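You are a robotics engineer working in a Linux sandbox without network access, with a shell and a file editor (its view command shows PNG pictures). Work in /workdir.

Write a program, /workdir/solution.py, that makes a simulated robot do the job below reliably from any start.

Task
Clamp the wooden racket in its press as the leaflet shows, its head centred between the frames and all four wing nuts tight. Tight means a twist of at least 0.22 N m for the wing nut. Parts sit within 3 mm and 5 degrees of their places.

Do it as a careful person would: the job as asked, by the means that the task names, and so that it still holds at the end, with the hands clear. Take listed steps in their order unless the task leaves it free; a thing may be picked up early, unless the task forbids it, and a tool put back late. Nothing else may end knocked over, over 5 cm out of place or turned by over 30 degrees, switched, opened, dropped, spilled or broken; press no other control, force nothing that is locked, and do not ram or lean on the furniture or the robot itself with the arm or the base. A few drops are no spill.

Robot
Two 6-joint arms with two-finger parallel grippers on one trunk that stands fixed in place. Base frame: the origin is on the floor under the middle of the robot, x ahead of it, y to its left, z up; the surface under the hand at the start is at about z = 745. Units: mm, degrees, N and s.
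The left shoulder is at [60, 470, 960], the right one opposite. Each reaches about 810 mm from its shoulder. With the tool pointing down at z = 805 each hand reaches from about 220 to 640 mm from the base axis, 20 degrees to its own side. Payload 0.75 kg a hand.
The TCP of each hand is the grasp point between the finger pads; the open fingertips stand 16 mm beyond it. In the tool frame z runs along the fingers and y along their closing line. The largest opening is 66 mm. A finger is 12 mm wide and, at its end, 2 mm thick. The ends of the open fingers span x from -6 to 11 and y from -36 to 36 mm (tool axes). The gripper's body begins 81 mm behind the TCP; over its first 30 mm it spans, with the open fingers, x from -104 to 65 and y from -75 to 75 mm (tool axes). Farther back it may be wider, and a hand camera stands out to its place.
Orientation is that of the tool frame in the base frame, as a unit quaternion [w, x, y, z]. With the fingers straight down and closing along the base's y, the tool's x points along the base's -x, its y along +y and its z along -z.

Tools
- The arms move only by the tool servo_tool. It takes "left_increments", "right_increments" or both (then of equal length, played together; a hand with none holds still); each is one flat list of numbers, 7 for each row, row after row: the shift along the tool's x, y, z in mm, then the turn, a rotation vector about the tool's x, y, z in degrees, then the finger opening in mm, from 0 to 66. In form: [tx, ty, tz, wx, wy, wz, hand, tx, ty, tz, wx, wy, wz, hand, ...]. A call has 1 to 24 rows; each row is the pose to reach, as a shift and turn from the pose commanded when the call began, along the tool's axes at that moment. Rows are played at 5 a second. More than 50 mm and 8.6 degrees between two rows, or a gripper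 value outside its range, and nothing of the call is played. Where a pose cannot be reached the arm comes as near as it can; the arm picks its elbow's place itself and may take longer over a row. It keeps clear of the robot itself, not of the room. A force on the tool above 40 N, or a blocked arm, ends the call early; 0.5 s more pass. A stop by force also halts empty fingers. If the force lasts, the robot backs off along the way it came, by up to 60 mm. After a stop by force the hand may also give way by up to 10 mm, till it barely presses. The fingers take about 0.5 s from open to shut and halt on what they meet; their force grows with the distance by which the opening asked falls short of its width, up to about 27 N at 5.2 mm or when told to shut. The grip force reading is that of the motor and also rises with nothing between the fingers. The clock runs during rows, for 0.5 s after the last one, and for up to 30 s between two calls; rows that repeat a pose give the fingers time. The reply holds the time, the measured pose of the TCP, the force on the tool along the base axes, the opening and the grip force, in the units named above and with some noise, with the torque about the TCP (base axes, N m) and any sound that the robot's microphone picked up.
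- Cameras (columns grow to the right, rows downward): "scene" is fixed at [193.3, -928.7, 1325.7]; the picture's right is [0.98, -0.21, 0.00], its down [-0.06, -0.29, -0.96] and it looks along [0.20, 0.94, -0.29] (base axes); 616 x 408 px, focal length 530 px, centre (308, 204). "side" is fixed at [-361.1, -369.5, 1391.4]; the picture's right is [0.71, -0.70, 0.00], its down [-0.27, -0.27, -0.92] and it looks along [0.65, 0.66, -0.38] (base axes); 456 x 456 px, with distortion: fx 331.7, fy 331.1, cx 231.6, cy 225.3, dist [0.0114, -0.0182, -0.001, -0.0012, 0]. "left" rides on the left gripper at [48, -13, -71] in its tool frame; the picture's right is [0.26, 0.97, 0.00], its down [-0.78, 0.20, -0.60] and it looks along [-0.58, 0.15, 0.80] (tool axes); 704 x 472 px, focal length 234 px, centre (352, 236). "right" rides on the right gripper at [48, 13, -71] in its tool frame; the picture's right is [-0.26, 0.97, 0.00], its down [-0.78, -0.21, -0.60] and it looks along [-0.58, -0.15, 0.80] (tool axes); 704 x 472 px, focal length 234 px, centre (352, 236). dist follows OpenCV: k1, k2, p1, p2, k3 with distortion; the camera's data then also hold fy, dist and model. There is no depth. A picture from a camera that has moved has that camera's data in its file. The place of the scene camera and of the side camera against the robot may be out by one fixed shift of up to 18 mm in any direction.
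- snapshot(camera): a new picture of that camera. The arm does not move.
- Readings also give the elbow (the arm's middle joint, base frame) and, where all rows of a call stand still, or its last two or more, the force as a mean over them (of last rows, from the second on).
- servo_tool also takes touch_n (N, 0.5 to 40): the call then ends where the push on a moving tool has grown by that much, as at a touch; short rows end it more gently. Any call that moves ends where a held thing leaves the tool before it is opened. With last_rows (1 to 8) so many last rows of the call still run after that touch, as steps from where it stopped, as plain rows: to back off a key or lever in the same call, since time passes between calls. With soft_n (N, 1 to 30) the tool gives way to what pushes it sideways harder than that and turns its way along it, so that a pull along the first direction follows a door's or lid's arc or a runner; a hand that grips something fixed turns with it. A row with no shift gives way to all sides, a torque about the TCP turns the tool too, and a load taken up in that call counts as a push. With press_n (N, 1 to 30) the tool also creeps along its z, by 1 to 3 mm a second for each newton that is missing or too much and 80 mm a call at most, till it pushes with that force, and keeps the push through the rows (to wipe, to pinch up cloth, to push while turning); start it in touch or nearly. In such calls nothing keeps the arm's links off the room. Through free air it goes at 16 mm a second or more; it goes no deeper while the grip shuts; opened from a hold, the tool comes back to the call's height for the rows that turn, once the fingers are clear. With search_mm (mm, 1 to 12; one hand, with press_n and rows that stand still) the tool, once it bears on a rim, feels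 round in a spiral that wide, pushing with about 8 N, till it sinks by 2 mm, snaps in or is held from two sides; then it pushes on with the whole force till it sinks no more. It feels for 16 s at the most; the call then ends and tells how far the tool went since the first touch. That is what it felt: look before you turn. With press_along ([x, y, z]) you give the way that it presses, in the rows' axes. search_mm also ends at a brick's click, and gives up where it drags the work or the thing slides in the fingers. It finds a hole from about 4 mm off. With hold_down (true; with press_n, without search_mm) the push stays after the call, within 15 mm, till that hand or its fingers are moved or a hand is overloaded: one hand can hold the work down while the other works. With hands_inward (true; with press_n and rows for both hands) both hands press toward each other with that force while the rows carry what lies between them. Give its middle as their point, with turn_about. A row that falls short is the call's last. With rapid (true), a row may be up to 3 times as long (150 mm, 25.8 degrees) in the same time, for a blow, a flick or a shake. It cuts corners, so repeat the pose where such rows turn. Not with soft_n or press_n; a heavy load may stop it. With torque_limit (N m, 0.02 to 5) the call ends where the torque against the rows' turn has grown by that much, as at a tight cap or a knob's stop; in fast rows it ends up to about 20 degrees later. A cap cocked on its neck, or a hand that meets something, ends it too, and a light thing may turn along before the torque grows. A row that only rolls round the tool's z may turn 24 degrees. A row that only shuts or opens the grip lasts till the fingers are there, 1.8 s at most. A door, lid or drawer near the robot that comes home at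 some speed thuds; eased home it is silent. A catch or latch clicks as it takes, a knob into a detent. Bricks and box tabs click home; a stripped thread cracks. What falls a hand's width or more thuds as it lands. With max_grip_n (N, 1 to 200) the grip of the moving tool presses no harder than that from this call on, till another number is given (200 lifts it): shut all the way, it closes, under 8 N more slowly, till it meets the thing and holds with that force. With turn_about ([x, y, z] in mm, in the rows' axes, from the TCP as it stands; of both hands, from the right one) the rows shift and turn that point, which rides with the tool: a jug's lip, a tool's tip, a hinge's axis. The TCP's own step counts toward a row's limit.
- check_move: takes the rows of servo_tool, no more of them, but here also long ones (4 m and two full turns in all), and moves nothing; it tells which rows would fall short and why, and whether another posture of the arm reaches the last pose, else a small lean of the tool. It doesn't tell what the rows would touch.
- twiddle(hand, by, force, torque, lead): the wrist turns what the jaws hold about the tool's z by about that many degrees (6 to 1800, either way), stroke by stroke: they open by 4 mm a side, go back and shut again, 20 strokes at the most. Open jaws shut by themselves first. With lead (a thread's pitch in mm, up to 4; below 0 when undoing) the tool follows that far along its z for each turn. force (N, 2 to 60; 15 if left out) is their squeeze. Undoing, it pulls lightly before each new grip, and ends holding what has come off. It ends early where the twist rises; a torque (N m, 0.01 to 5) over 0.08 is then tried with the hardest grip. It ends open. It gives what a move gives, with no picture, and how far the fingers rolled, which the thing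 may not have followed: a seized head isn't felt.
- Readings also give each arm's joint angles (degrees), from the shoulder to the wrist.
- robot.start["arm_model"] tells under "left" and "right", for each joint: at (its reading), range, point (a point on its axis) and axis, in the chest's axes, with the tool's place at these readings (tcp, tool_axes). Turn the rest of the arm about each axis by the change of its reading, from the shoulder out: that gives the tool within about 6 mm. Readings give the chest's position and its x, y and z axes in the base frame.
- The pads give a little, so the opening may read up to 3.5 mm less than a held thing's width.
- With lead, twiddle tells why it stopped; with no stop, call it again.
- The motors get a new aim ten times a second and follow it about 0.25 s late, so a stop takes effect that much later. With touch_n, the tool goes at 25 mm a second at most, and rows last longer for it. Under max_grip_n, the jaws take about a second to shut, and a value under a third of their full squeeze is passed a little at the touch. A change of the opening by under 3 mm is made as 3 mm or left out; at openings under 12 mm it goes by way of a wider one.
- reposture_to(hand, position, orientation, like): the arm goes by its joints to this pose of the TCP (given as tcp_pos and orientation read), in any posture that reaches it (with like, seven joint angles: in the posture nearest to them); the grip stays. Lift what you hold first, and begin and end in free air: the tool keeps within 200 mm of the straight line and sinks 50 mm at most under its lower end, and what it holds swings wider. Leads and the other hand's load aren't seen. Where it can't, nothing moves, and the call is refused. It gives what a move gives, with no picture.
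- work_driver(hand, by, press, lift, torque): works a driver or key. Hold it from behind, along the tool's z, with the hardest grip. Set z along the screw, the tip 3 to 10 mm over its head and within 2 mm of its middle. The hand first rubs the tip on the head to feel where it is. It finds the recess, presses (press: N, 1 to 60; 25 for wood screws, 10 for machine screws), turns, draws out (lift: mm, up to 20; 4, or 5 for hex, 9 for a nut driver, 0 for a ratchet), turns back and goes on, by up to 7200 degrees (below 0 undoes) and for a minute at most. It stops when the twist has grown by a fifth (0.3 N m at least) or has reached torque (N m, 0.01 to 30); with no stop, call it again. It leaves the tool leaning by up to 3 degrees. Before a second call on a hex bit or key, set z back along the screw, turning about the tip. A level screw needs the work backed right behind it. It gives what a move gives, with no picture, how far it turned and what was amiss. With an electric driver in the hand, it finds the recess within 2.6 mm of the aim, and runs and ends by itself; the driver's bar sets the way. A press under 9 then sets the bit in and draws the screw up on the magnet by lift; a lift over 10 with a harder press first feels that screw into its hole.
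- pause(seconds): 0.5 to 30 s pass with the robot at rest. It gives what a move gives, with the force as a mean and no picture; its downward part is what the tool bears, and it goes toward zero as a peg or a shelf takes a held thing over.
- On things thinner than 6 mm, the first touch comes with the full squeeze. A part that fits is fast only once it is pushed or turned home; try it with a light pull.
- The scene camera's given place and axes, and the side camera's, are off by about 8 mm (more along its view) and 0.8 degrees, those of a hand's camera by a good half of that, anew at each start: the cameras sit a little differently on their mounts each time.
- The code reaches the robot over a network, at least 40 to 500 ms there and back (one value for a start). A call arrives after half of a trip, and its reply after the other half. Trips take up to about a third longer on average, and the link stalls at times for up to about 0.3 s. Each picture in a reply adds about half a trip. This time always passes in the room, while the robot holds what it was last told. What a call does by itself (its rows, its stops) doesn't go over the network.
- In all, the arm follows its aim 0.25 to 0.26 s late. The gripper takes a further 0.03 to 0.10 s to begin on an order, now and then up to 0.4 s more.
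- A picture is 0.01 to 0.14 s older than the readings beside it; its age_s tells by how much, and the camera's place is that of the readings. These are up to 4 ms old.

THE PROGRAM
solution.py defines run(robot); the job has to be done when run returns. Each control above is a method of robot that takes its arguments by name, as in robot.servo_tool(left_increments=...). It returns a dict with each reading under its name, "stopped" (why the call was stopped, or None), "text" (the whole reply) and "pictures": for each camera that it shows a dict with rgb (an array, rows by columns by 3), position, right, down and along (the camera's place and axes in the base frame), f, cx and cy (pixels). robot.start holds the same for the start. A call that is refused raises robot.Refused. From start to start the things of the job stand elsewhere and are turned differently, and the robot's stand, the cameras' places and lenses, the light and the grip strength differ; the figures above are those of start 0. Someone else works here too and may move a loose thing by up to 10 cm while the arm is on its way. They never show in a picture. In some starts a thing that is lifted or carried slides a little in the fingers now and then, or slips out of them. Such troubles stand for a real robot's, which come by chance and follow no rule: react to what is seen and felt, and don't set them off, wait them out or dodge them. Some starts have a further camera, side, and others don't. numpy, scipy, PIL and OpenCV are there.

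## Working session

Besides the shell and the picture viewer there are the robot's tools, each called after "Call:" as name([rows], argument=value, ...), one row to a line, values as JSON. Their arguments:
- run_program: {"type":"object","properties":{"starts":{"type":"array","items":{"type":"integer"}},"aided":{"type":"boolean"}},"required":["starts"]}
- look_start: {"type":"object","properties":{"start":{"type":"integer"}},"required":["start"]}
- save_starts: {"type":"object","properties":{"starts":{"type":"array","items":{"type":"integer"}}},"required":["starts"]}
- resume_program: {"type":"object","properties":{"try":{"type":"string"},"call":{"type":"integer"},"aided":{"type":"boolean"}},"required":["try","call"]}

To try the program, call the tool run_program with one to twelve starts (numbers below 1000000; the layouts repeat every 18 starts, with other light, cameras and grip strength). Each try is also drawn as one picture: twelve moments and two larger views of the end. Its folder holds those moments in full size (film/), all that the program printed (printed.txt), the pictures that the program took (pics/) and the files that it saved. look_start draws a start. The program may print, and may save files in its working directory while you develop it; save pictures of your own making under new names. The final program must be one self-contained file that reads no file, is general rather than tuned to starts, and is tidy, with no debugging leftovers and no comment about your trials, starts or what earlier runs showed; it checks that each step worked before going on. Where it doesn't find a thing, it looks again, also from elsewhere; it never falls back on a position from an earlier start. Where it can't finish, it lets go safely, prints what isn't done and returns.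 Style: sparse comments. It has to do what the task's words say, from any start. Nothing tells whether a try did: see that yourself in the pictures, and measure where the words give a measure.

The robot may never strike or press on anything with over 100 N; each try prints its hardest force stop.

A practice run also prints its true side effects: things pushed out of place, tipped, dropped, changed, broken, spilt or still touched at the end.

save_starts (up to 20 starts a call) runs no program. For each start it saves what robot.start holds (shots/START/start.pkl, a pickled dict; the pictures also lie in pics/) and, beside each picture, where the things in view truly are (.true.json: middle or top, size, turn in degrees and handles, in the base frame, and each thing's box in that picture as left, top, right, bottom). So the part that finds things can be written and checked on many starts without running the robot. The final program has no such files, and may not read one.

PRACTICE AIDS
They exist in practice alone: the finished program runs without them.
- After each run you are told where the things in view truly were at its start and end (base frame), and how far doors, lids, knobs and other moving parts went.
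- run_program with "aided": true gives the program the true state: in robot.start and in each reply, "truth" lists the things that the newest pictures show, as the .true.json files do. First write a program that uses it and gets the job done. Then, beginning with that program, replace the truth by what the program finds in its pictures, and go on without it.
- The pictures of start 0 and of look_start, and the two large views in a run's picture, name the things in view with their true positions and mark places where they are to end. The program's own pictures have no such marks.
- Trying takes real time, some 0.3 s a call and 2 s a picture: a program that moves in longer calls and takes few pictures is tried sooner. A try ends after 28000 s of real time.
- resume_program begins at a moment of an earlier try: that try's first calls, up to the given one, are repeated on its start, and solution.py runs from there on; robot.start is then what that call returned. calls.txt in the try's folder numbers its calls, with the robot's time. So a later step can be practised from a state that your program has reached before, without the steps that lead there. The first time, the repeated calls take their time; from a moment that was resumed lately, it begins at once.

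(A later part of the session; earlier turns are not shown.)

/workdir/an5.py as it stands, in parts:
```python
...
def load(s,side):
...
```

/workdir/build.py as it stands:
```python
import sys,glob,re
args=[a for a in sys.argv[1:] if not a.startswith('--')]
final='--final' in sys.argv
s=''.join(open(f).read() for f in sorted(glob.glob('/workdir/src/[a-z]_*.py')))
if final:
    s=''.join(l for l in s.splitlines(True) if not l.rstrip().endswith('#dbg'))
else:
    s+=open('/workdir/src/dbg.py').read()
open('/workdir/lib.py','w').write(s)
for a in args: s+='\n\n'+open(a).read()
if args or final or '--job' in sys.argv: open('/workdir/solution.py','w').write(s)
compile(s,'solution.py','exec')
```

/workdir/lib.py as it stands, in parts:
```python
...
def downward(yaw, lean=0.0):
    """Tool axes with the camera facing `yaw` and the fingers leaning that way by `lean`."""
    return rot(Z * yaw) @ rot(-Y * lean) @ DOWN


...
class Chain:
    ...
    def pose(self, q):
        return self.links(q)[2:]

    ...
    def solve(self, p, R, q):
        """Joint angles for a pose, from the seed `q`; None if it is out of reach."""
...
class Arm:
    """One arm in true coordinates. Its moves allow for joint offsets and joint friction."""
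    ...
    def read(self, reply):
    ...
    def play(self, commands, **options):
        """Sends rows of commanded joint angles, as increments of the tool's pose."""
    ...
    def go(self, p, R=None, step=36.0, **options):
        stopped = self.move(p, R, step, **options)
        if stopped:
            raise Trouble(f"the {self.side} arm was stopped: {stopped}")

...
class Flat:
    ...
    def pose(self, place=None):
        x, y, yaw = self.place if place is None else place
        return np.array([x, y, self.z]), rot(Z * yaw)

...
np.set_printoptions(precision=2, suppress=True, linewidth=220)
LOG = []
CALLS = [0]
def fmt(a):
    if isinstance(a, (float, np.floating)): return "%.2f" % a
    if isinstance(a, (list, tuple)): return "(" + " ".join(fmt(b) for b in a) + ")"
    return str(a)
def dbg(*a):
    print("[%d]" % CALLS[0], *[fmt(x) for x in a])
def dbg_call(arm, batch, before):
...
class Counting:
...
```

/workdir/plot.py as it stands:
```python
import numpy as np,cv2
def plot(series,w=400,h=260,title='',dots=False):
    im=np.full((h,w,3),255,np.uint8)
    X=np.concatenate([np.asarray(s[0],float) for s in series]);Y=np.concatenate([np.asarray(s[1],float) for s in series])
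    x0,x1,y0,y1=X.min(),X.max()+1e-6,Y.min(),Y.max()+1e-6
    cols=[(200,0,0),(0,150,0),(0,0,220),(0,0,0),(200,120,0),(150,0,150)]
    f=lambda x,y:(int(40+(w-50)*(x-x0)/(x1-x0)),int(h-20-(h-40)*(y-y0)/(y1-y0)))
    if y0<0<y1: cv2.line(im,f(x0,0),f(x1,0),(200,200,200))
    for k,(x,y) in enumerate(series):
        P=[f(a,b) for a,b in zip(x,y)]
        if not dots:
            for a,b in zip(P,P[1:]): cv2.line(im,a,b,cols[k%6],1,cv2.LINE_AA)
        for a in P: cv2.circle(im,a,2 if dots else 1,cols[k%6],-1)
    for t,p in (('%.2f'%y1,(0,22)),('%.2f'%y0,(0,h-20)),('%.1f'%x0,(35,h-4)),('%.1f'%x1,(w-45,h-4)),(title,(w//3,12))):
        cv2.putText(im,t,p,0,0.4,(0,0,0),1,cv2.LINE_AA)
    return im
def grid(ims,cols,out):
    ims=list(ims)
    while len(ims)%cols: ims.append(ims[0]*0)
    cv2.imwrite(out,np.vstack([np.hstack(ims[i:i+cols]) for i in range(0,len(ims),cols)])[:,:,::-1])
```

```bash
cd /workdir; python3 - <<'E'
s=open('src/dbg.py').read()
s=s.replace('''    print("[%d]" % CALLS[0], *[fmt(x) for x in a])''','''    if not os.getcwd().startswith("/workdir/runs"):
        return print(*[fmt(x) for x in a]) if VERBOSE else None
    with open("dbg.txt", "a") as f: print("[%d]" % CALLS[0], *[fmt(x) for x in a], file=f)''').replace("LOG = []","LOG = []\nVERBOSE = True")
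open('src/dbg.py','w').write(s)
E
cat > an9.py <<'E'
from lib import *
from plot import *
ims=[]
for s in (0,6):
    LG=[e for e in pickle.load(open(f'runs/005_start{s}/log.pkl','rb')) if e['kind']=='call' and e['side']=='left' and e['n']>32]
    Q=np.array([e['q'] for e in LG]);C=np.array([e['cmd'] for e in LG]);n=np.array([e['rows'] for e in LG])
    for j in range(5):
        dq=np.diff(Q[:,j]);lag=(C-Q)[1:,j];k=np.abs(dq)<2.5
        grp=np.array([e['n'] for e in LG])[1:]
        ser=[]
        for a,b in ((33,51),(52,71),(72,91),(92,111)):
            kk=k&(grp>=a)&(grp<=b);ser.append((dq[kk],lag[kk]-np.mean(lag[kk])))
        ims.append(plot(ser,370,280,f's{s} j{j} lag vs dq',True))
grid(ims,5,'v/a.png')
E
python3 build.py; python3 an9.py
```

```text
(no output)
```

View /workdir/v/a.png

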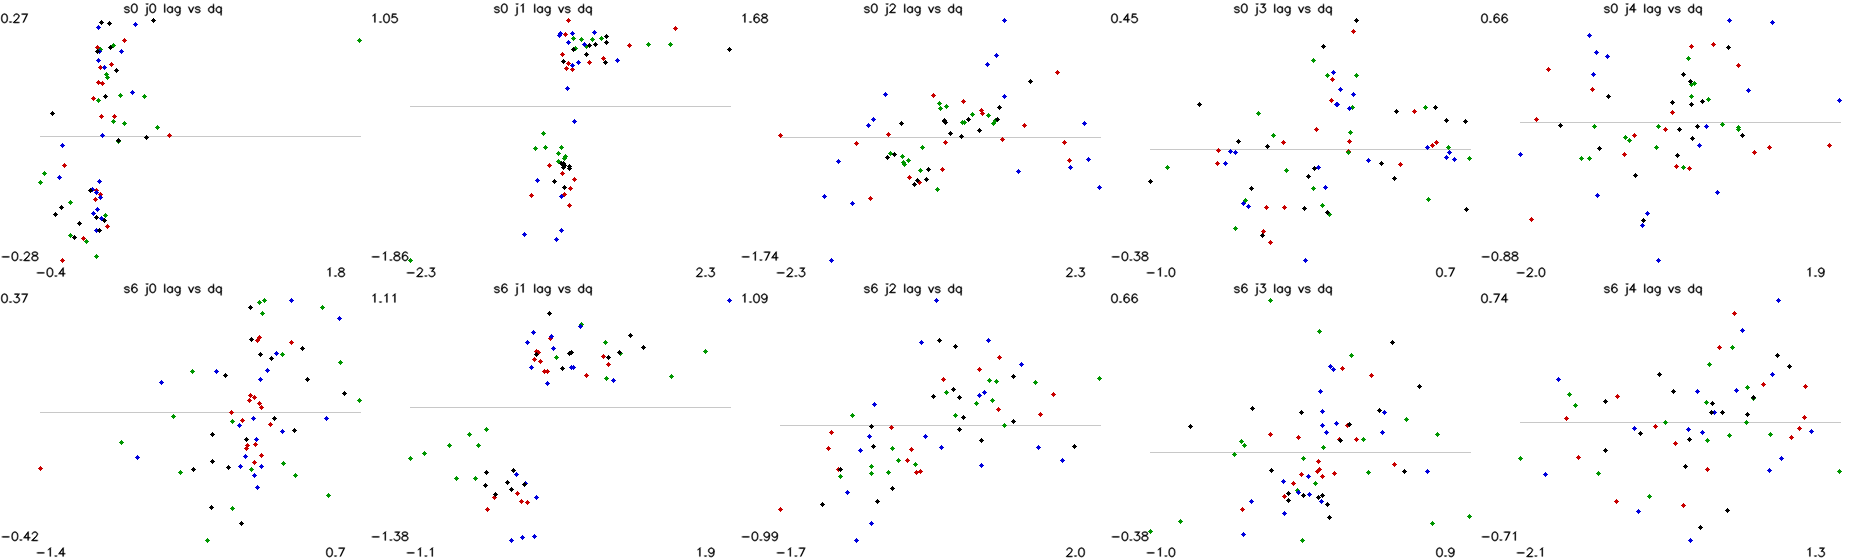

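```bash
cd /workdir; cat > t2.py <<'E'
def run(robot):
    robot=Counting(robot)
    L=Arm(robot,'left')
    L.go([480,330,860],downward(0))
    c0=L.command.copy(); out={}
    q1=L.chain.solve(L.chain.pose(c0)[0]+Z*12+X*6+Y*6,L.chain.pose(c0)[1],c0); d=q1-c0
    for name,prof in (('step',[0]),('step+2',[0,0,0]),('ramp4',[.75,.5,.25,0]),('ease',[.6,.35,.2,.1,.04,0,0]),('slow',list(np.linspace(.92,0,12))),('dither',[-.5,.4,-.3,.22,-.15,.1,-.05,0])):
        A=[]
        for i in range(7):
            L.play([c0+d*.5,c0+d])
            L.play([c0+d*t for t in prof]); a=[np.r_[L.q,L.p]]
            for k in range(3):
                L.read(robot.pause(seconds=0.5)); a.append(np.r_[L.q,L.p])
            L.play([c0]); a.append(np.r_[L.q,L.p])
            A.append(a)
        out[name]=np.array(A)-np.r_[c0,L.chain.pose(c0)[0]]
    pickle.dump((out,d),open('out.pkl','wb'))
E
python3 build.py t2.py
```

```text
(no output)
```

Call:
run_program(starts=[0])

```text
start 0: the program ran to its end; ended at 285 s after 253 calls; force stops 0; side effects: none; picture: runs/006_start0/film.png
truly, at the start (base frame, mm): studded press frame middle [531.0, 320.0, 768.0], turned -90.0 degrees; wooden racket middle [381.0, 436.0, 756.0], turned -90.0 degrees; top press frame middle [630.0, 680.0, 759.0], turned -89.0 degrees; black spacer middle [511.0, 23.0, 750.0], turned -54.0 degrees; steel washer middle [376.0, 42.0, 763.0], turned 87.0 degrees; black spacer middle [328.0, 27.0, 759.0], turned 45.0 degrees; steel washer middle [372.0, -14.0, 763.0], turned 87.0 degrees; black spacer middle [505.0, -34.0, 750.0], turned -88.0 degrees; steel washer middle [369.0, -69.0, 763.0], turned 87.0 degrees; black spacer middle [532.0, -111.0, 750.0], turned -14.0 degrees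; steel washer middle [366.0, -125.0, 763.0], turned 87.0 degrees; wing nut middle [433.0, 39.0, 764.0], turned 177.0 degrees; wing nut middle [430.0, -17.0, 764.0], turned 177.0 degrees; wing nut middle [427.0, -73.0, 764.0], turned 177.0 degrees; wing nut middle [443.0, -137.0, 761.0], turned -76.0 degrees; fittings board middle [371.0, -41.0, 753.0], turned -93.0 degrees
truly, at the end (base frame, mm): studded press frame middle [531.0, 320.0, 768.0], turned -90.0 degrees; wooden racket middle [381.0, 436.0, 756.0], turned -90.0 degrees; top press frame middle [630.0, 680.0, 759.0], turned -89.0 degrees; black spacer middle [511.0, 23.0, 750.0], turned -54.0 degrees; steel washer middle [376.0, 42.0, 763.0], turned 87.0 degrees; black spacer middle [328.0, 27.0, 759.0], turned 45.0 degrees; steel washer middle [372.0, -14.0, 763.0], turned 87.0 degrees; black spacer middle [505.0, -34.0, 750.0], turned -88.0 degrees; steel washer middle [369.0, -69.0, 763.0], turned 87.0 degrees; black spacer middle [532.0, -111.0, 750.0], turned -14.0 degrees; steel washer middle [366.0, -125.0, 763.0], turned 87.0 degrees; wing nut middle [433.0, 39.0, 764.0], turned 177.0 degrees; wing nut middle [430.0, -17.0, 764.0], turned 177.0 degrees; wing nut middle [427.0, -73.0, 764.0], turned 177.0 degrees; wing nut middle [443.0, -137.0, 761.0], turned -76.0 degrees; fittings board middle [371.0, -41.0, 753.0], turned -93.0 degrees
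```

```bash
cd /workdir; python3 - <<'E'
import pickle,numpy as np
np.set_printoptions(precision=2,suppress=True,linewidth=220)
out,d=pickle.load(open('runs/006_start0/out.pkl','rb'));print(d)
for k,A in out.items():
    print(k,'mean',A[:,0].mean(0),'std',A[:,0].std(0))
    print('    change per pause (xyz rms)',np.sqrt((np.diff(A[:,:,6:],axis=1)**2).mean(0)).ravel(),'final std',A[:,3,6:].std(0))
E
```

```text
[-0.97 -0.44 -1.87 -0.01  2.31 -0.96]
step mean [-0.1  -0.02 -0.45  0.24  0.4  -0.34  1.3  -0.39  2.17] std [0.05 0.06 0.15 0.07 0.07 0.06 0.7  0.44 1.05]
    change per pause (xyz rms) [0.22 0.14 0.4  0.12 0.04 0.24 0.13 0.08 0.16 0.09 0.   0.1 ] final std [0.66 0.35 0.92]
step+2 mean [-0.02  0.07 -0.3   0.32  0.25 -0.25  0.56 -1.    0.82] std [0.07 0.04 0.17 0.01 0.16 0.06 0.5  0.5  0.67]
    change per pause (xyz rms) [0.14 0.   0.14 0.1  0.05 0.18 0.12 0.   0.1  0.1  0.07 0.12] final std [0.47 0.53 0.66]
ramp4 mean [-0.09  0.13 -0.46  0.29  0.34 -0.25  1.27 -0.59  1.09] std [0.04 0.04 0.09 0.06 0.07 0.08 0.37 0.28 0.67]
    change per pause (xyz rms) [0.16 0.17 0.2  0.15 0.   0.14 0.14 0.   0.16 0.13 0.09 0.16] final std [0.39 0.24 0.66]
ease mean [-0.09  0.16 -0.49  0.32  0.34 -0.2   1.3  -0.73  0.99] std [0.03 0.03 0.14 0.03 0.08 0.04 0.53 0.31 0.56]
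    change per pause (xyz rms) [0.14 0.   0.16 0.15 0.   0.18 0.13 0.04 0.11 0.14 0.04 0.09] final std [0.54 0.29 0.55]
slow mean [-0.16  0.14 -0.39  0.32  0.28 -0.28  1.16 -0.09  0.7 ] std [0.03 0.03 0.12 0.   0.11 0.03 0.34 0.21 0.51]
    change per pause (xyz rms) [0.12 0.   0.16 0.14 0.   0.14 0.15 0.   0.14 0.05 0.04 0.09] final std [0.35 0.21 0.49]
dither mean [ 0.03  0.17 -0.16  0.36  0.07 -0.21 -0.03 -1.37 -0.62] std [0.05 0.03 0.07 0.03 0.09 0.07 0.53 0.29 0.23]
    change per pause (xyz rms) [0.11 0.   0.09 0.08 0.04 0.07 0.08 0.04 0.07 0.05 0.04 0.04] final std [0.42 0.3  0.21]
```

```bash
cd /workdir && ls src && wc -l src/* && cat src/a_core.py
```

```text
a_core.py
b_shot.py
d_survey.py
dbg.py
  261 src/a_core.py
  303 src/b_shot.py
   82 src/d_survey.py
   34 src/dbg.py
  680 total
"""Clamps a racket in its press: spacers, racket, top frame, washers, wing nuts."""
import cv2
import numpy as np
from scipy.ndimage import gaussian_filter1d
from scipy.spatial.transform import Rotation

X, Y, Z = np.eye(3)
DOWN = np.diag([-1.0, 1.0, -1.0])
TABLE = 745.0
TIP = 16.0
PAD_X = 3.5
WIDE = 66.0


class Trouble(Exception):
    """A step that did not work out."""


def rot(vector):
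    return cv2.Rodrigues(np.radians(np.asarray(vector, float)))[0]


def vec(matrix):
    return Rotation.from_matrix(matrix).as_rotvec(degrees=True)


def norm(v):
    return np.linalg.norm(v, axis=-1)


def unit(v):
    v = np.asarray(v, float)
    return v / (norm(v)[..., None] + 1e-12)


def heading(degrees):
    return rot(Z * degrees)[:, 0]


def bearing(v):
    return np.degrees(np.arctan2(v[1], v[0]))


def wrap(degrees, period=360.0):
    return (degrees + period / 2) % period - period / 2


def flat(v):
    return np.asarray(v, float) * [1, 1, 0]


def downward(yaw, lean=0.0):
    """Tool axes with the camera facing `yaw` and the fingers leaning that way by `lean`."""
    return rot(Z * yaw) @ rot(-Y * lean) @ DOWN


def refine(residuals, x, sigma, scale, rounds=4, centre=0.0):
    """Robust Gauss-Newton with a Gaussian prior; gives the estimate and its spread."""
    x, sigma = np.array(x, float), np.asarray(sigma, float)
    for _ in range(rounds):
        r = residuals(x)
        jac = np.stack([(residuals(x + d) - r) * 1e3 for d in np.eye(len(x)) * 1e-3], 1)
        weighted = jac / (1 + (r / scale) ** 2)[:, None]
        info = weighted.T @ jac + np.diag(sigma ** -2.0)
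        x -= np.linalg.solve(info, weighted.T @ r + (x - centre) / sigma ** 2)
    return x, np.sqrt(np.diag(np.linalg.inv(info)))


class Chain:
    """Kinematics of one arm, from the model that the robot gives."""
    USED = [0, 1, 3, 4, 5, 6]

    def __init__(self, model, chest, chest_axes):
        self.home = np.array(model["at"])[self.USED]
        self.low, self.high = np.array(model["range"])[self.USED].T
        self.axes = unit(np.array(model["axis"])[self.USED] @ chest_axes)
        self.points = np.array(model["point"])[self.USED] @ chest_axes + chest
        self.tcp = np.array(model["tcp"]) @ chest_axes + chest
        self.tool = Rotation.from_matrix((np.array(model["tool_axes"]) @ chest_axes).T).as_matrix()

    def links(self, q):
        axes, points, turn, shift = [], [], np.eye(3), np.zeros(3)
        for axis, point, angle in zip(self.axes, self.points, q - self.home):
            axes.append(turn @ axis)
            points.append(turn @ point + shift)
            turn = turn @ rot(axis * angle)
            shift = points[-1] - turn @ point
        return np.array(axes), np.array(points), turn @ self.tcp + shift, turn @ self.tool

    def pose(self, q):
        return self.links(q)[2:]

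    def jacobian(self, q):
        axes, points, p, _ = self.links(q)
        return np.vstack([np.radians(np.cross(axes, p - points)).T, axes.T])

    def solve(self, p, R, q):
        """Joint angles for a pose, from the seed `q`; None if it is out of reach."""
        for _ in range(30):
            axes, points, at, turn = self.links(q)
            miss = np.r_[p - at, vec(R @ turn.T)]
            if norm(miss) < 0.01:
                return q
            jac = np.vstack([np.radians(np.cross(axes, at - points)).T, axes.T])
            step = np.linalg.solve(jac.T @ jac + 1e-3 * np.eye(6), jac.T @ miss)
            q = q + step * min(1.0, 25 / np.abs(step).max())
        return None

    def loads(self, q):
        """Rough gravity moment on each joint."""
        axes, points, p, R = self.links(q)
        masses = np.array([(points[1] + points[2]) / 2, (points[2] + points[4]) / 2, p - 110 * R[:, 2]])
        return np.array([np.cross(masses[first:] - point, -Z).sum(0) @ axis
                         for first, axis, point in zip((0, 0, 1, 2, 2, 2), axes, points)]) / 100


class Arm:
    """One arm in true coordinates. Its moves allow for joint offsets and joint friction."""
    FRICTION = np.array([0.16, 0.7, 0.42, 0.15, 0.2, 0.15])

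    def __init__(self, robot, side):
        start = robot.start
        self.robot, self.side = robot, side
        self.chain = Chain(start["arm_model"][side], np.array(start["chest position"]), np.array(start["chest axes"]))
        self.shoulder = self.chain.points[1]
        self.errors = np.zeros(18)
        self.mounts = []
        self.cast = None
        self.grip = WIDE
        self.read(start)
        self.bias = np.zeros(6)
        self.resync()

    def read(self, reply):
        self.reply = reply
        w, x, y, z = self.reading("orientation")
        self.told = self.reading("tcp_pos"), Rotation.from_quat([x, y, z, w]).as_matrix()
        rough = self.reading("joint angles")[Chain.USED]
        exact = self.chain.solve(*self.told, rough)
        self.q = exact if exact is not None and np.abs(exact - rough).max() < 1 else rough
        self.p, self.R = self.chain.pose(self.q + self.bend(self.q))

    def reading(self, name):
        return np.array(self.reply[f"{self.side}_{name}"], float)

    @property
    def opening(self):
        return float(self.reading("opening"))

    @property
    def tip(self):
        return self.p + self.R @ [PAD_X, 0, TIP]

    def bend(self, q):
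        return self.errors[:6] + self.errors[6:12] * self.chain.loads(q)

    def resync(self):
        """After a call that moved the command by itself, take the command to be where the arm is."""
        self.state = np.zeros(6)
        self.command = self.q + self.bias

    def joints(self, p, R, seed=None):
        """True joint angles for a pose, or None if it is not comfortably within reach."""
        chain = self.chain
        wrist = p - 200 * R[:, 2]
        if not 230 < norm(wrist - self.shoulder) < 596:
            return None
        if seed is None:
            seed = np.array([0.0, 35, 80, 0, 65, 0])
            seed[0] = chain.home[0] + wrap(bearing(wrist - self.shoulder)
                                           - bearing(chain.points[4] - self.shoulder)) * chain.axes[0][2]
            seed[5] = vec(chain.pose(seed)[1].T @ R)[2] * np.sign(chain.axes[5] @ chain.tool[:, 2])
        q = chain.solve(p, R, seed)
        if q is None or (q < chain.low + 8).any() or (q > chain.high - 8).any() or q[4] < 12:
            return None
        return q

    def play(self, commands, **options):
        """Sends rows of commanded joint angles, as increments of the tool's pose."""
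        for first in range(0, len(commands), 24):
            before, origin = (self.q, self.command), self.chain.pose(self.command)
            batch = commands[first:first + 24]
            rows = []
            for command in batch:
                p, R = self.chain.pose(command)
                rows += [*(p - origin[0]) @ origin[1], *vec(origin[1].T @ R), self.grip]
            self.read(self.robot.servo_tool(**{f"{self.side}_increments": [float(v) for v in rows]}, **options))
            dbg_call(self, batch, before)  #dbg
            if self.reply["stopped"] or "press_n" in options or "soft_n" in options:
                self.resync()
                return self.reply["stopped"]
            self.command = batch[-1]
        return None

    def follow(self, path, hold=1, free=True, **options):
        """Runs through true joint angles, leading each joint by its friction."""
        commands, state, at = [], self.state.copy(), self.q
        start = self.q
        for true in path:
            q = true - self.bend(true)
            moving = np.abs(q - at) > 0.03
            state = np.where(moving, np.sign(q - at), state)
            at = np.where(moving, q, at)
            commands.append(at + self.bias + state * self.FRICTION)
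        stopped = self.play(commands + commands[-1:] * hold, **options)
        if not stopped and free:
            lag = self.command - self.q
            slid = np.abs(self.q - start) > 0.35 * self.FRICTION + 0.05
            self.state = np.where(slid, state, np.clip((lag - self.bias) / self.FRICTION, -1, 1))
            self.bias = lag - self.state * self.FRICTION
        elif not stopped:
            self.state = state
        return stopped

    def line(self, p, R, step):
        """Joint angles along a straight line of the TCP; the wrist turns the way its joints allow."""
        here = self.q + self.bend(self.q)
        near = norm(vec(R @ self.R.T)) < 40
        goal = self.joints(p, R, here) if near else None
        goal = self.joints(p, R) if goal is None else goal
        if goal is None:
            raise Trouble(f"the {self.side} hand cannot reach {np.round(p)}")
        turns = [self.chain.pose(here + (goal - here) * t)[1] for t in np.linspace(0, 1, 9)]
        turn = max(norm(vec(a @ b.T)) for a, b in zip(turns, turns[1:])) * 8
        count = int(np.ceil(max(norm(p - self.p) / step, turn / 6.5, 1e-3)))
        shares = np.arange(1, count + 1) / count
        if count > 3:
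            shares = np.r_[shares[0] / 3, shares[:-1], 1 - shares[0] / 3, 1]
        path = []
        for t in shares:
            between = here + (goal - here) * t
            q = self.chain.solve(self.p + (p - self.p) * t, self.chain.pose(between)[1], between)
            path.append(between if q is None else q)
        return path

    def move(self, p, R=None, step=36.0, **options):
        return self.follow(self.line(np.asarray(p, float), self.R if R is None else R, step), **options)

    def go(self, p, R=None, step=36.0, **options):
        stopped = self.move(p, R, step, **options)
        if stopped:
            raise Trouble(f"the {self.side} arm was stopped: {stopped}")

    def settle(self, p, R, within=0.5, height=1.0, tries=6):
        """Corrects the pose until the TCP is at `p`."""
        for _ in range(tries):
            miss, twist = p - self.p, vec(R @ self.R.T)
            if norm(miss[:2]) < within and abs(miss[2]) < height and norm(twist) < 1.2:
                return True
            self.go(p, R)
        return False

    def fingers(self, opening, hold=1, **options):
        self.grip = float(opening)
        self.play([self.command] * (1 + hold), **options)
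        return self.opening

    def look(self):
        shot = Shot(self, self.robot.snapshot(camera=self.side)["pictures"][self.side])
        dbg_shot(shot)  #dbg
        return shot
```

```bash
cd /workdir && cat src/b_shot.py src/d_survey.py src/dbg.py build.py
```

```text
class Shot:
    """A picture from a hand camera, with the camera's true pose."""

    def __init__(self, arm, picture):
        self.arm, self.opening = arm, arm.opening
        self.rgb = cv2.GaussianBlur(picture["rgb"].astype(np.float32), (0, 0), 0.7)
        self.size = np.array(self.rgb.shape[1::-1])
        self.f, self.centre = picture["f"], np.array([picture["cx"], picture["cy"]]) - 0.5
        self.told = (np.array(picture["position"], float),
                     np.array([picture["right"], picture["down"], picture["along"]], float).T)
        if len(arm.mounts) < 12:
            arm.mounts.append(np.c_[arm.told[1].T @ (self.told[0] - arm.told[0]), arm.told[1].T @ self.told[1]])
        self.links, self.loads = arm.chain.links(arm.q)[:2], arm.chain.loads(arm.q)
        self.c, self.C = self.camera(arm.errors)
        self.clear = self.beside_fingers()
        if arm.cast is None:
            arm.cast = self.table_colour()
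        self.rgb /= arm.cast

    def camera(self, errors):
        c, C = self.told
        c, C = c + C @ errors[12:15], C @ rot(errors[15:18])
        for axis, point, angle in list(zip(*self.links, errors[:6] + errors[6:12] * self.loads))[::-1]:
            turn = rot(axis * angle)
            c, C = point + turn @ (c - point), turn @ C
        return c, C

    def mount(self, errors=None):
        """The camera's pose in the tool frame."""
        errors = self.arm.errors if errors is None else errors
        nominal = np.mean(self.arm.mounts, 0)
        return nominal[:, 0] + nominal[:, 1:] @ errors[12:15], nominal[:, 1:] @ rot(errors[15:18])

    def tool(self):
        c, C = self.mount()
        R = self.C @ C.T
        return self.c - R @ c, R

    def project(self, points, camera=None):
        c, C = camera or (self.c, self.C)
        local = (points - c) @ C
        return local[..., :2] / np.maximum(local[..., 2:], 1e-3) * self.f + self.centre

    def ground(self, pixels, z):
        rays = np.concatenate([(pixels - self.centre) / self.f, np.ones_like(pixels[..., :1])], -1) @ self.C.T
        return self.c + rays * ((z - self.c[2]) / np.minimum(rays[..., 2:], -1e-3))

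    def sample(self, image, pixels):
        uv = np.clip(pixels, -9, 4000).astype(np.float32).reshape(len(pixels), -1, 2)
        return cv2.remap(image, uv, None, cv2.INTER_LINEAR).reshape(pixels.shape[:-1] + image.shape[2:])

    def sees(self, pixels):
        return self.sample(self.clear, pixels) > 0.99

    def beside_fingers(self):
        mask = np.ones(self.rgb.shape[:2], np.float32)
        for side in (1, -1):
            corners = np.array([[-21, 5.5, -38], [-1.4, 0, TIP], [8.3, 0, TIP], [8.3, 2, TIP], [13, 12, -7]])
            uv = self.project((corners + [0, self.opening / 2, 0]) * [1, side, 1], self.mount())
            rim = uv[0] + (uv[0] - uv[1]) * 3
            outline = [rim, *uv, uv[-1] + [side * 900, -60], [uv[-1][0] + side * 900, rim[1]]]
            cv2.fillPoly(mask, [np.int32(outline)], 0)
        return cv2.erode(mask, np.ones((5, 5) if self.arm.errors.any() else (25, 25)))

    def table_colour(self):
        pixels = np.mgrid[:self.size[0]:4, :self.size[1]:4].reshape(2, -1).T.astype(float)
        at = self.ground(pixels, TABLE)
        near = (norm(flat(at - self.c)) < 400) & (at[:, 0] > 250) & self.sees(pixels)
        colours = self.sample(self.rgb, pixels[near])
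        colour = np.median(colours[colours[:, 2] > np.percentile(colours[:, 2], 55)], 0)
        return colour / colour.mean()

    def edges(self, outline, reach, kind, camera=None):
        """Where the picture shows each point of an outline (points, tangents, outward normals)."""
        points, tangents, normals = outline
        uv = self.project(points, camera)
        across = unit((self.project(points + tangents, camera) - uv) @ [[0, -1], [1, 0]])
        across *= np.sign(((self.project(points + normals, camera) - uv) * across).sum(1))[:, None]
        steps = np.arange(-reach - 4, reach + 4.1, 0.5)
        profile = self.sample(self.rgb, uv[:, None] + across[:, None] * steps[:, None])
        signal, plausible = kind(profile, profile[:, 2:-14] + 4, profile[:, 14:-2] + 4)
        slope = gaussian_filter1d(signal, 1.4, axis=1, order=1)[:, 8:-8] * 2
        each = np.arange(len(uv))
        best = np.clip((slope * plausible).argmax(1), 1, slope.shape[1] - 2)
        a, b, c = (slope[each, best + k] for k in (-1, 0, 1))
        found = uv + across * (steps[8 + best] + 0.25 * (a - c) / np.minimum(a - 2 * b + c, -1e-6))[:, None]
        shown = self.sees(found) if camera is None else True
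        shown &= ((found > 5) & (found < self.size - 6)).all(1)
        good = shown & plausible[each, best] & (b > 5) & (b >= np.maximum(a, c))
        return found, across, good, shown


def redness(rgb):
    return np.log(rgb[..., 0] / rgb[..., 1])


def warmth(rgb):
    return np.log(rgb[..., 0] / rgb[..., 2])


def wood_edge(profile, inside, outside):
    return profile[..., 2], (warmth(inside) > warmth(outside) + 0.15) & (redness(inside) > 0.1)


def felt_edge(profile, inside, outside):
    return profile[..., 0], (redness(inside) < -0.15) & (warmth(outside) > 0.1)


def finger_edge(profile, inside, outside):
    return profile[..., 0], inside.max(-1) < 0.5 * outside.max(-1)


def segment(a, b, normal, count):
    a, b = np.array(a, float), np.array(b, float)
    points = a + np.linspace(0, 1, count)[:, None] * (b - a)
    return np.stack([points, np.tile(unit(b - a), (count, 1)), np.tile(normal, (count, 1))])


def finger_outline(opening, eye):
    lines = []
    for side in (1, -1):
        def on(*point):
            return (np.array(point) + [0, opening / 2, 0]) * [1, side, 1]
        lines.append(segment(on(-2.43, 0.27, 13.1), on(-14.12, 3.57, -18.9), [-1, -side / 2, 0], 24))
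        lines.append(segment(on(8.92, 3.21, 13.1), on(12.15, 10.32, -2.9), [1, side / 2, 0], 16))
        if opening / 2 - eye[1] * side > 15:
            lines.append(segment(on(0.5, 0, TIP), on(6.5, 0, TIP), [0, -side, 1], 8))
    return np.concatenate(lines, 1)


def placed(outline, p, R):
    turned = outline @ R.T
    turned[0] += p
    return turned


class Flat:
    """A flat thing of known outline; `place` is its x, y and yaw."""

    def __init__(self, place=None, z=TABLE):
        self.place, self.z = place, z

    def pose(self, place=None):
        x, y, yaw = self.place if place is None else place
        return np.array([x, y, self.z]), rot(Z * yaw)

    def to_world(self, points):
        p, R = self.pose()
        return np.asarray(points, float) @ R.T + p

    def to_local(self, points):
        p, R = self.pose()
        return (points - p) @ R

    def match(self, shot, reach):
        """Edge points that this thing shows in a picture, and the share of those expected."""
        outline = self.outline(self.to_local(shot.c))
        found, across, good, shown = shot.edges(placed(outline, *self.pose()), reach, self.edge)
        return (outline[0][good], found[good], across[good]), good.sum() / max(shown.sum(), 1)

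    def misfit(self, shot, match, place=None, camera=None):
        p, R = self.pose(place)
        points, found, across = match
        return ((shot.project(points @ R.T + p, camera) - found) * across).sum(1) + self.halo

    def track(self, shots, reaches=(10, 5, 3), spread=(8, 8, 3)):
        """Refines the place from pictures; tells whether they bear it out."""
        start = self.place.copy()
        for reach in reaches:
            matches = [self.match(shot, reach) for shot in shots]
            if sum(len(m[0]) for m, _ in matches) < 25:
                self.place = start
                return False

            def residuals(place):
                return np.concatenate([self.misfit(s, m, place) for s, (m, _) in zip(shots, matches)])
            self.place, doubt = refine(residuals, self.place, spread, max(0.5, reach / 5), 3, start)
        share = np.mean(np.abs(residuals(self.place)) < 1.2) * np.mean([share for _, share in matches])
        dbg("track", type(self).__name__, self.place, self.place - start, share, doubt)  #dbg
        if share < 0.5:
            self.place = start
        return share >= 0.5

    def candidates(self, shots, yaws):
        """Likely places, best first, from matching the thing's plan against a map of the table."""
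        cell, corner = 4.0, np.array([0.0, -620.0])
        grid = np.dstack([*(np.mgrid[:260, :410] * cell + corner[:, None, None]), np.full((260, 410), self.z + 9)])
        evidence, weight = np.zeros((2, 260, 410), np.float32)
        for shot in shots:
            uv = shot.project(grid)
            seen = shot.sees(uv) * (300 / norm(grid - shot.c)) ** 6
            evidence += seen * np.where(self.coloured(shot.sample(shot.rgb, uv) + 4), 1, -1)
            weight += seen
        evidence = evidence / (weight + 1e-3)
        plan = np.dstack([*(np.mgrid[-45:46, -45:46] * cell), np.zeros((91, 91))])
        scores = []
        for yaw in yaws:
            inside = self.covers(plan @ rot(Z * yaw)).astype(np.uint8)
            around = cv2.dilate(inside, np.ones((9, 9))) - inside
            template = np.float32(inside / inside.sum() - 0.7 * around / around.sum())
            scores.append(cv2.filter2D(evidence, -1, template, borderType=cv2.BORDER_CONSTANT) / 1.7)
        scores, found = np.array(scores), []
        while len(found) < 3 and scores.max() > 0.3:
            k, i, j = np.unravel_index(scores.argmax(), scores.shape)
            found.append(np.array([*grid[i, j, :2], yaws[k]]))
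            dbg("candidate", type(self).__name__, found[-1], scores.max())  #dbg
            scores[:, norm(grid - grid[i, j]) < 170] = 0
        return found


class Board(Flat):
    HALF = np.array([95.0, 112.5])
    FELT = np.array([89.4, 107.0])
    TOP = 9.0
    RAIL = 17.0
    edge = staticmethod(felt_edge)
    halo = -0.1

    def outline(self, eye):
        a, b = self.FELT
        sides = [segment([s * a, 4 - b, self.TOP], [s * a, b - 4, self.TOP], X * s, 50) for s in (1, -1)]
        ends = [segment([4 - a, s * b, self.TOP], [a - 4, s * b, self.TOP], Y * s, 42) for s in (1, -1)]
        return np.concatenate(sides + ends, 1)

    def covers(self, points):
        return (np.abs(points[..., :2]) < self.FELT).all(-1)

    @staticmethod
    def coloured(rgb):
        return (redness(rgb) < -0.2) & (rgb[..., 1] > 1.08 * rgb[..., 2])


class Frame(Flat):
    """Either frame of the press. Its y axis points to the wide end."""
    STUDS = np.array([[98.0, 118, 0], [-98, 118, 0], [77, -118, 0], [-77, -118, 0]])
    THICK = 9.0
    STUD_TOP = 46.0
    edge = staticmethod(wood_edge)
    halo = -0.1

    @staticmethod
    def middle(y):
        return 87.5 + y * 21 / 236

    def sides(self):
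        mid = self.middle
        yield [-110, 133], [110, 133], Y
        yield [-89, -133], [89, -133], -Y
        yield [-78, 103], [78, 103], -Y
        yield [-60, -103], [60, -103], Y
        for s in (1, -1):
            yield [s * 113, 106], [s * 113, 130], X * s
            yield [s * 92, -106], [s * 92, -130], X * s
            for out in (1, -1):
                yield [s * (mid(-99) + 15.06 * out), -99], [s * (mid(99) + 15.06 * out), 99], unit([s, -0.089, 0]) * out

    def outline(self, eye):
        lines = []
        for a, b, normal in self.sides():
            z = 0.2 if (eye[:2] - a) @ normal[:2] > 0 else self.THICK - 0.3
            lines.append(segment([*a, z], [*b, z], normal, int(norm(np.subtract(a, b)) / 4) + 2))
        return np.concatenate(lines, 1)

    def covers(self, points):
        x, y = np.abs(points[..., 0]), points[..., 1]
        return (np.abs(y) < 133) & (x < self.middle(y) + 15) & ((np.abs(y) > 103) | (x > self.middle(y) - 15))

    @staticmethod
    def coloured(rgb):
        return (redness(rgb) > 0.17) & (warmth(rgb) > 0.25)


def calibrate(arm, views, finger_shots, fixed=(), reaches=(8, 4, 3)):
    """Finds the arm's joint offsets and its camera's mount from (shot, thing) views and its own fingers."""
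    things = [t for t in dict.fromkeys(thing for _, thing in views) if t not in fixed]
    sigma = np.r_[2, 2, 2, 3, 3, 4, [0.25] * 6, [4] * 3, [0.5] * 3, [30, 30, 10] * len(things)]
    for reach in reaches:
        matches = [thing.match(shot, reach)[0] for shot, thing in views]
        tips = []
        for shot in finger_shots:
            outline = finger_outline(shot.opening, shot.mount()[0])
            found, across, good, _ = shot.edges(outline, reach, finger_edge, shot.mount())
            tips.append((shot, outline[0][good], found[good], across[good]))

        def misfits(x):
            places = dict(zip(things, x[18:].reshape(-1, 3)))
            return ([thing.misfit(shot, match, places.get(thing), shot.camera(x))
                     for (shot, thing), match in zip(views, matches)]
                    + [((shot.project(points, shot.mount(x)) - found) * across).sum(1)
                       for shot, points, found, across in tips])
        start = np.concatenate([np.zeros(18)] + [thing.place for thing in things])
        x, _ = refine(lambda x: np.concatenate(misfits(x)), np.r_[arm.errors, start[18:]], sigma,
                      max(0.5, reach / 5), 3, start)
        arm.errors = x[:18]
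        for thing, place in zip(things, x[18:].reshape(-1, 3)):
            thing.place = place
        for shot in [shot for shot, _ in views] + finger_shots:
            shot.c, shot.C = shot.camera(arm.errors)
            shot.clear = shot.beside_fingers()
    arm.read(arm.reply)
    return [int((np.abs(r) < 0.8).sum()) / max(len(r), 30) for r in misfits(x)]


SAFE = 860.0


def outward(arm, p):
    return bearing(p - arm.shoulder)


def leaned(arm, p, R, limit=36):
    """The given tool axes, leaned away from the shoulder as little as reach demands; None if that fails."""
    axis = np.cross(unit(flat(p - arm.shoulder)), Z)
    for lean in range(0, limit + 1, 4):
        if arm.joints(p, rot(axis * lean) @ R) is not None:
            return rot(axis * lean) @ R
    return None


def travel(arm, p, R, height=SAFE, step=36.0):
    """Up, across and down."""
    p = np.asarray(p, float)
    if norm(flat(p - arm.p)) > 40 or norm(vec(R @ arm.R.T)) > 25:
        if arm.p[2] < height - 8:
            above = flat(arm.p) + Z * height
            arm.go(above, leaned(arm, above, arm.R), step, hold=0)
        if p[2] < height - 8:
            above = flat(p) + Z * height
            arm.go(above, leaned(arm, above, R), step, hold=0)
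    arm.go(p, R, step)


def park(arm):
    side = np.sign(arm.shoulder[1])
    travel(arm, [330, side * 400, 980], downward(0))


def view(arm, target, yaw, distance, lean=0.0, roll=0.0):
    """Takes a picture with the target clear of the fingers; None if the arm cannot get there."""
    eye = np.array([48, -13 * np.sign(arm.shoulder[1]), -71])
    axis = np.cross(unit(flat(target - arm.shoulder)), Z)
    for extra in range(0, 45, 5):
        R = rot(axis * extra) @ downward(yaw, lean) @ rot(X * roll)
        p = target - R @ (eye + distance * unit([-0.27, -eye[1] / 200, 1]))
        if p[0] > 215 and p[2] > TABLE + 55 and arm.joints(p, R) is not None:
            travel(arm, p, R)
            return arm.look()
    return None


def search(arm, thing, spots, yaws):
    """Looks over the table from one spot after another until the thing's plan shows."""
    for x, y in spots:
        travel(arm, [x, y, 1000], downward(0))
        shot = arm.look()
        for place in thing.candidates([shot], yaws):
            yield shot, place


def teach(arm, thing, first, place, extra=()):
    """Calibrates an arm on views of a thing; tells whether the views agree."""
    thing.place, arm.errors = place, np.zeros(18)
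    middle = thing.pose()[0]
    ahead = outward(arm, middle)
    views = [(first, thing)]
    for yaw, distance, lean, roll, opening in ((0, 290, 0, 0, 66), (70, 270, -8, 8, 66), (35, 230, 10, -12, 44),
                                               (-35, 300, 14, 10, 30), (-75, 260, -6, -8, 66), (0, 220, -10, 0, 66)):
        arm.grip = opening
        shot = view(arm, middle, ahead + yaw, distance, lean, roll)
        views += [(shot, thing)] if shot else []
    for other, yaw in extra:
        shot = view(arm, other.pose()[0], yaw, 330, 10)
        views += [(shot, other)] if shot else []
    shots = [shot for shot, _ in views]
    fixed = [other for other, _ in extra]
    calibrate(arm, [], shots, reaches=(16, 9, 5))
    for count in range(1, len(views) + 1):
        for shot in shots:
            shot.c, shot.C = shot.camera(arm.errors)
        calibrate(arm, views[:count], shots[:4], fixed, (22, 12, 6) if count < 4 or count > 7 else (10, 5))
    scores = calibrate(arm, views, shots, fixed)
    dbg("teach", arm.side, thing.place, arm.errors, np.array(scores))  #dbg
    return len(views) > 4 and min(scores[:len(views)]) > 0.6 and np.median(scores[len(views):]) > 0.7


import pickle, os, time, traceback
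np.set_printoptions(precision=2, suppress=True, linewidth=220)
LOG = []
VERBOSE = True
CALLS = [0]
def fmt(a):
    if isinstance(a, (float, np.floating)): return "%.2f" % a
    if isinstance(a, (list, tuple)): return "(" + " ".join(fmt(b) for b in a) + ")"
    return str(a)
def dbg(*a):
    if not os.getcwd().startswith("/workdir/runs"):
        return print(*[fmt(x) for x in a]) if VERBOSE else None
    with open("dbg.txt", "a") as f: print("[%d]" % CALLS[0], *[fmt(x) for x in a], file=f)
def dbg_call(arm, batch, before):
    LOG.append(dict(kind="call", n=CALLS[0], side=arm.side, cmd=batch[-1], q=arm.q, p=arm.p, R=arm.R, rows=len(batch), bias=arm.bias.copy(), state=arm.state.copy(),
                    reply={k: v for k, v in arm.reply.items() if k not in ("pictures", "text") and (k.startswith(arm.side) or k in ("clock", "stopped"))}))
def dbg_shot(shot):
    shot.n = CALLS[0]
    LOG.append(dict(kind="shot", n=CALLS[0], side=shot.arm.side, d={k: v for k, v in shot.__dict__.items() if k not in ("arm", "rgb", "clear")},
                    errors=shot.arm.errors.copy(), cast=shot.arm.cast, mounts=list(shot.arm.mounts)))
def dbg_save():
    pickle.dump(LOG, open("log.pkl", "wb"))
class Counting:
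    def __init__(self, robot): self.robot, self.start, self.Refused = robot, robot.start, robot.Refused
    def __getattr__(self, name):
        def call(**k):
            CALLS[0] += 1
            r = getattr(self.robot, name)(**k)
            for line in r["text"].split("\n"):
                if not line.startswith(("left", "right", "clock", "chest", "taken")): dbg("TEXT", name, line[:300])
            return r
        return call
import sys,glob,re
args=[a for a in sys.argv[1:] if not a.startswith('--')]
final='--final' in sys.argv
s=''.join(open(f).read() for f in sorted(glob.glob('/workdir/src/[a-z]_*.py')))
if final:
    s=''.join(l for l in s.splitlines(True) if not l.rstrip().endswith('#dbg'))
else:
    s+=open('/workdir/src/dbg.py').read()
open('/workdir/lib.py','w').write(s)
for a in args: s+='\n\n'+open(a).read()
if args or final or '--job' in sys.argv: open('/workdir/solution.py','w').write(s)
compile(s,'solution.py','exec')
```

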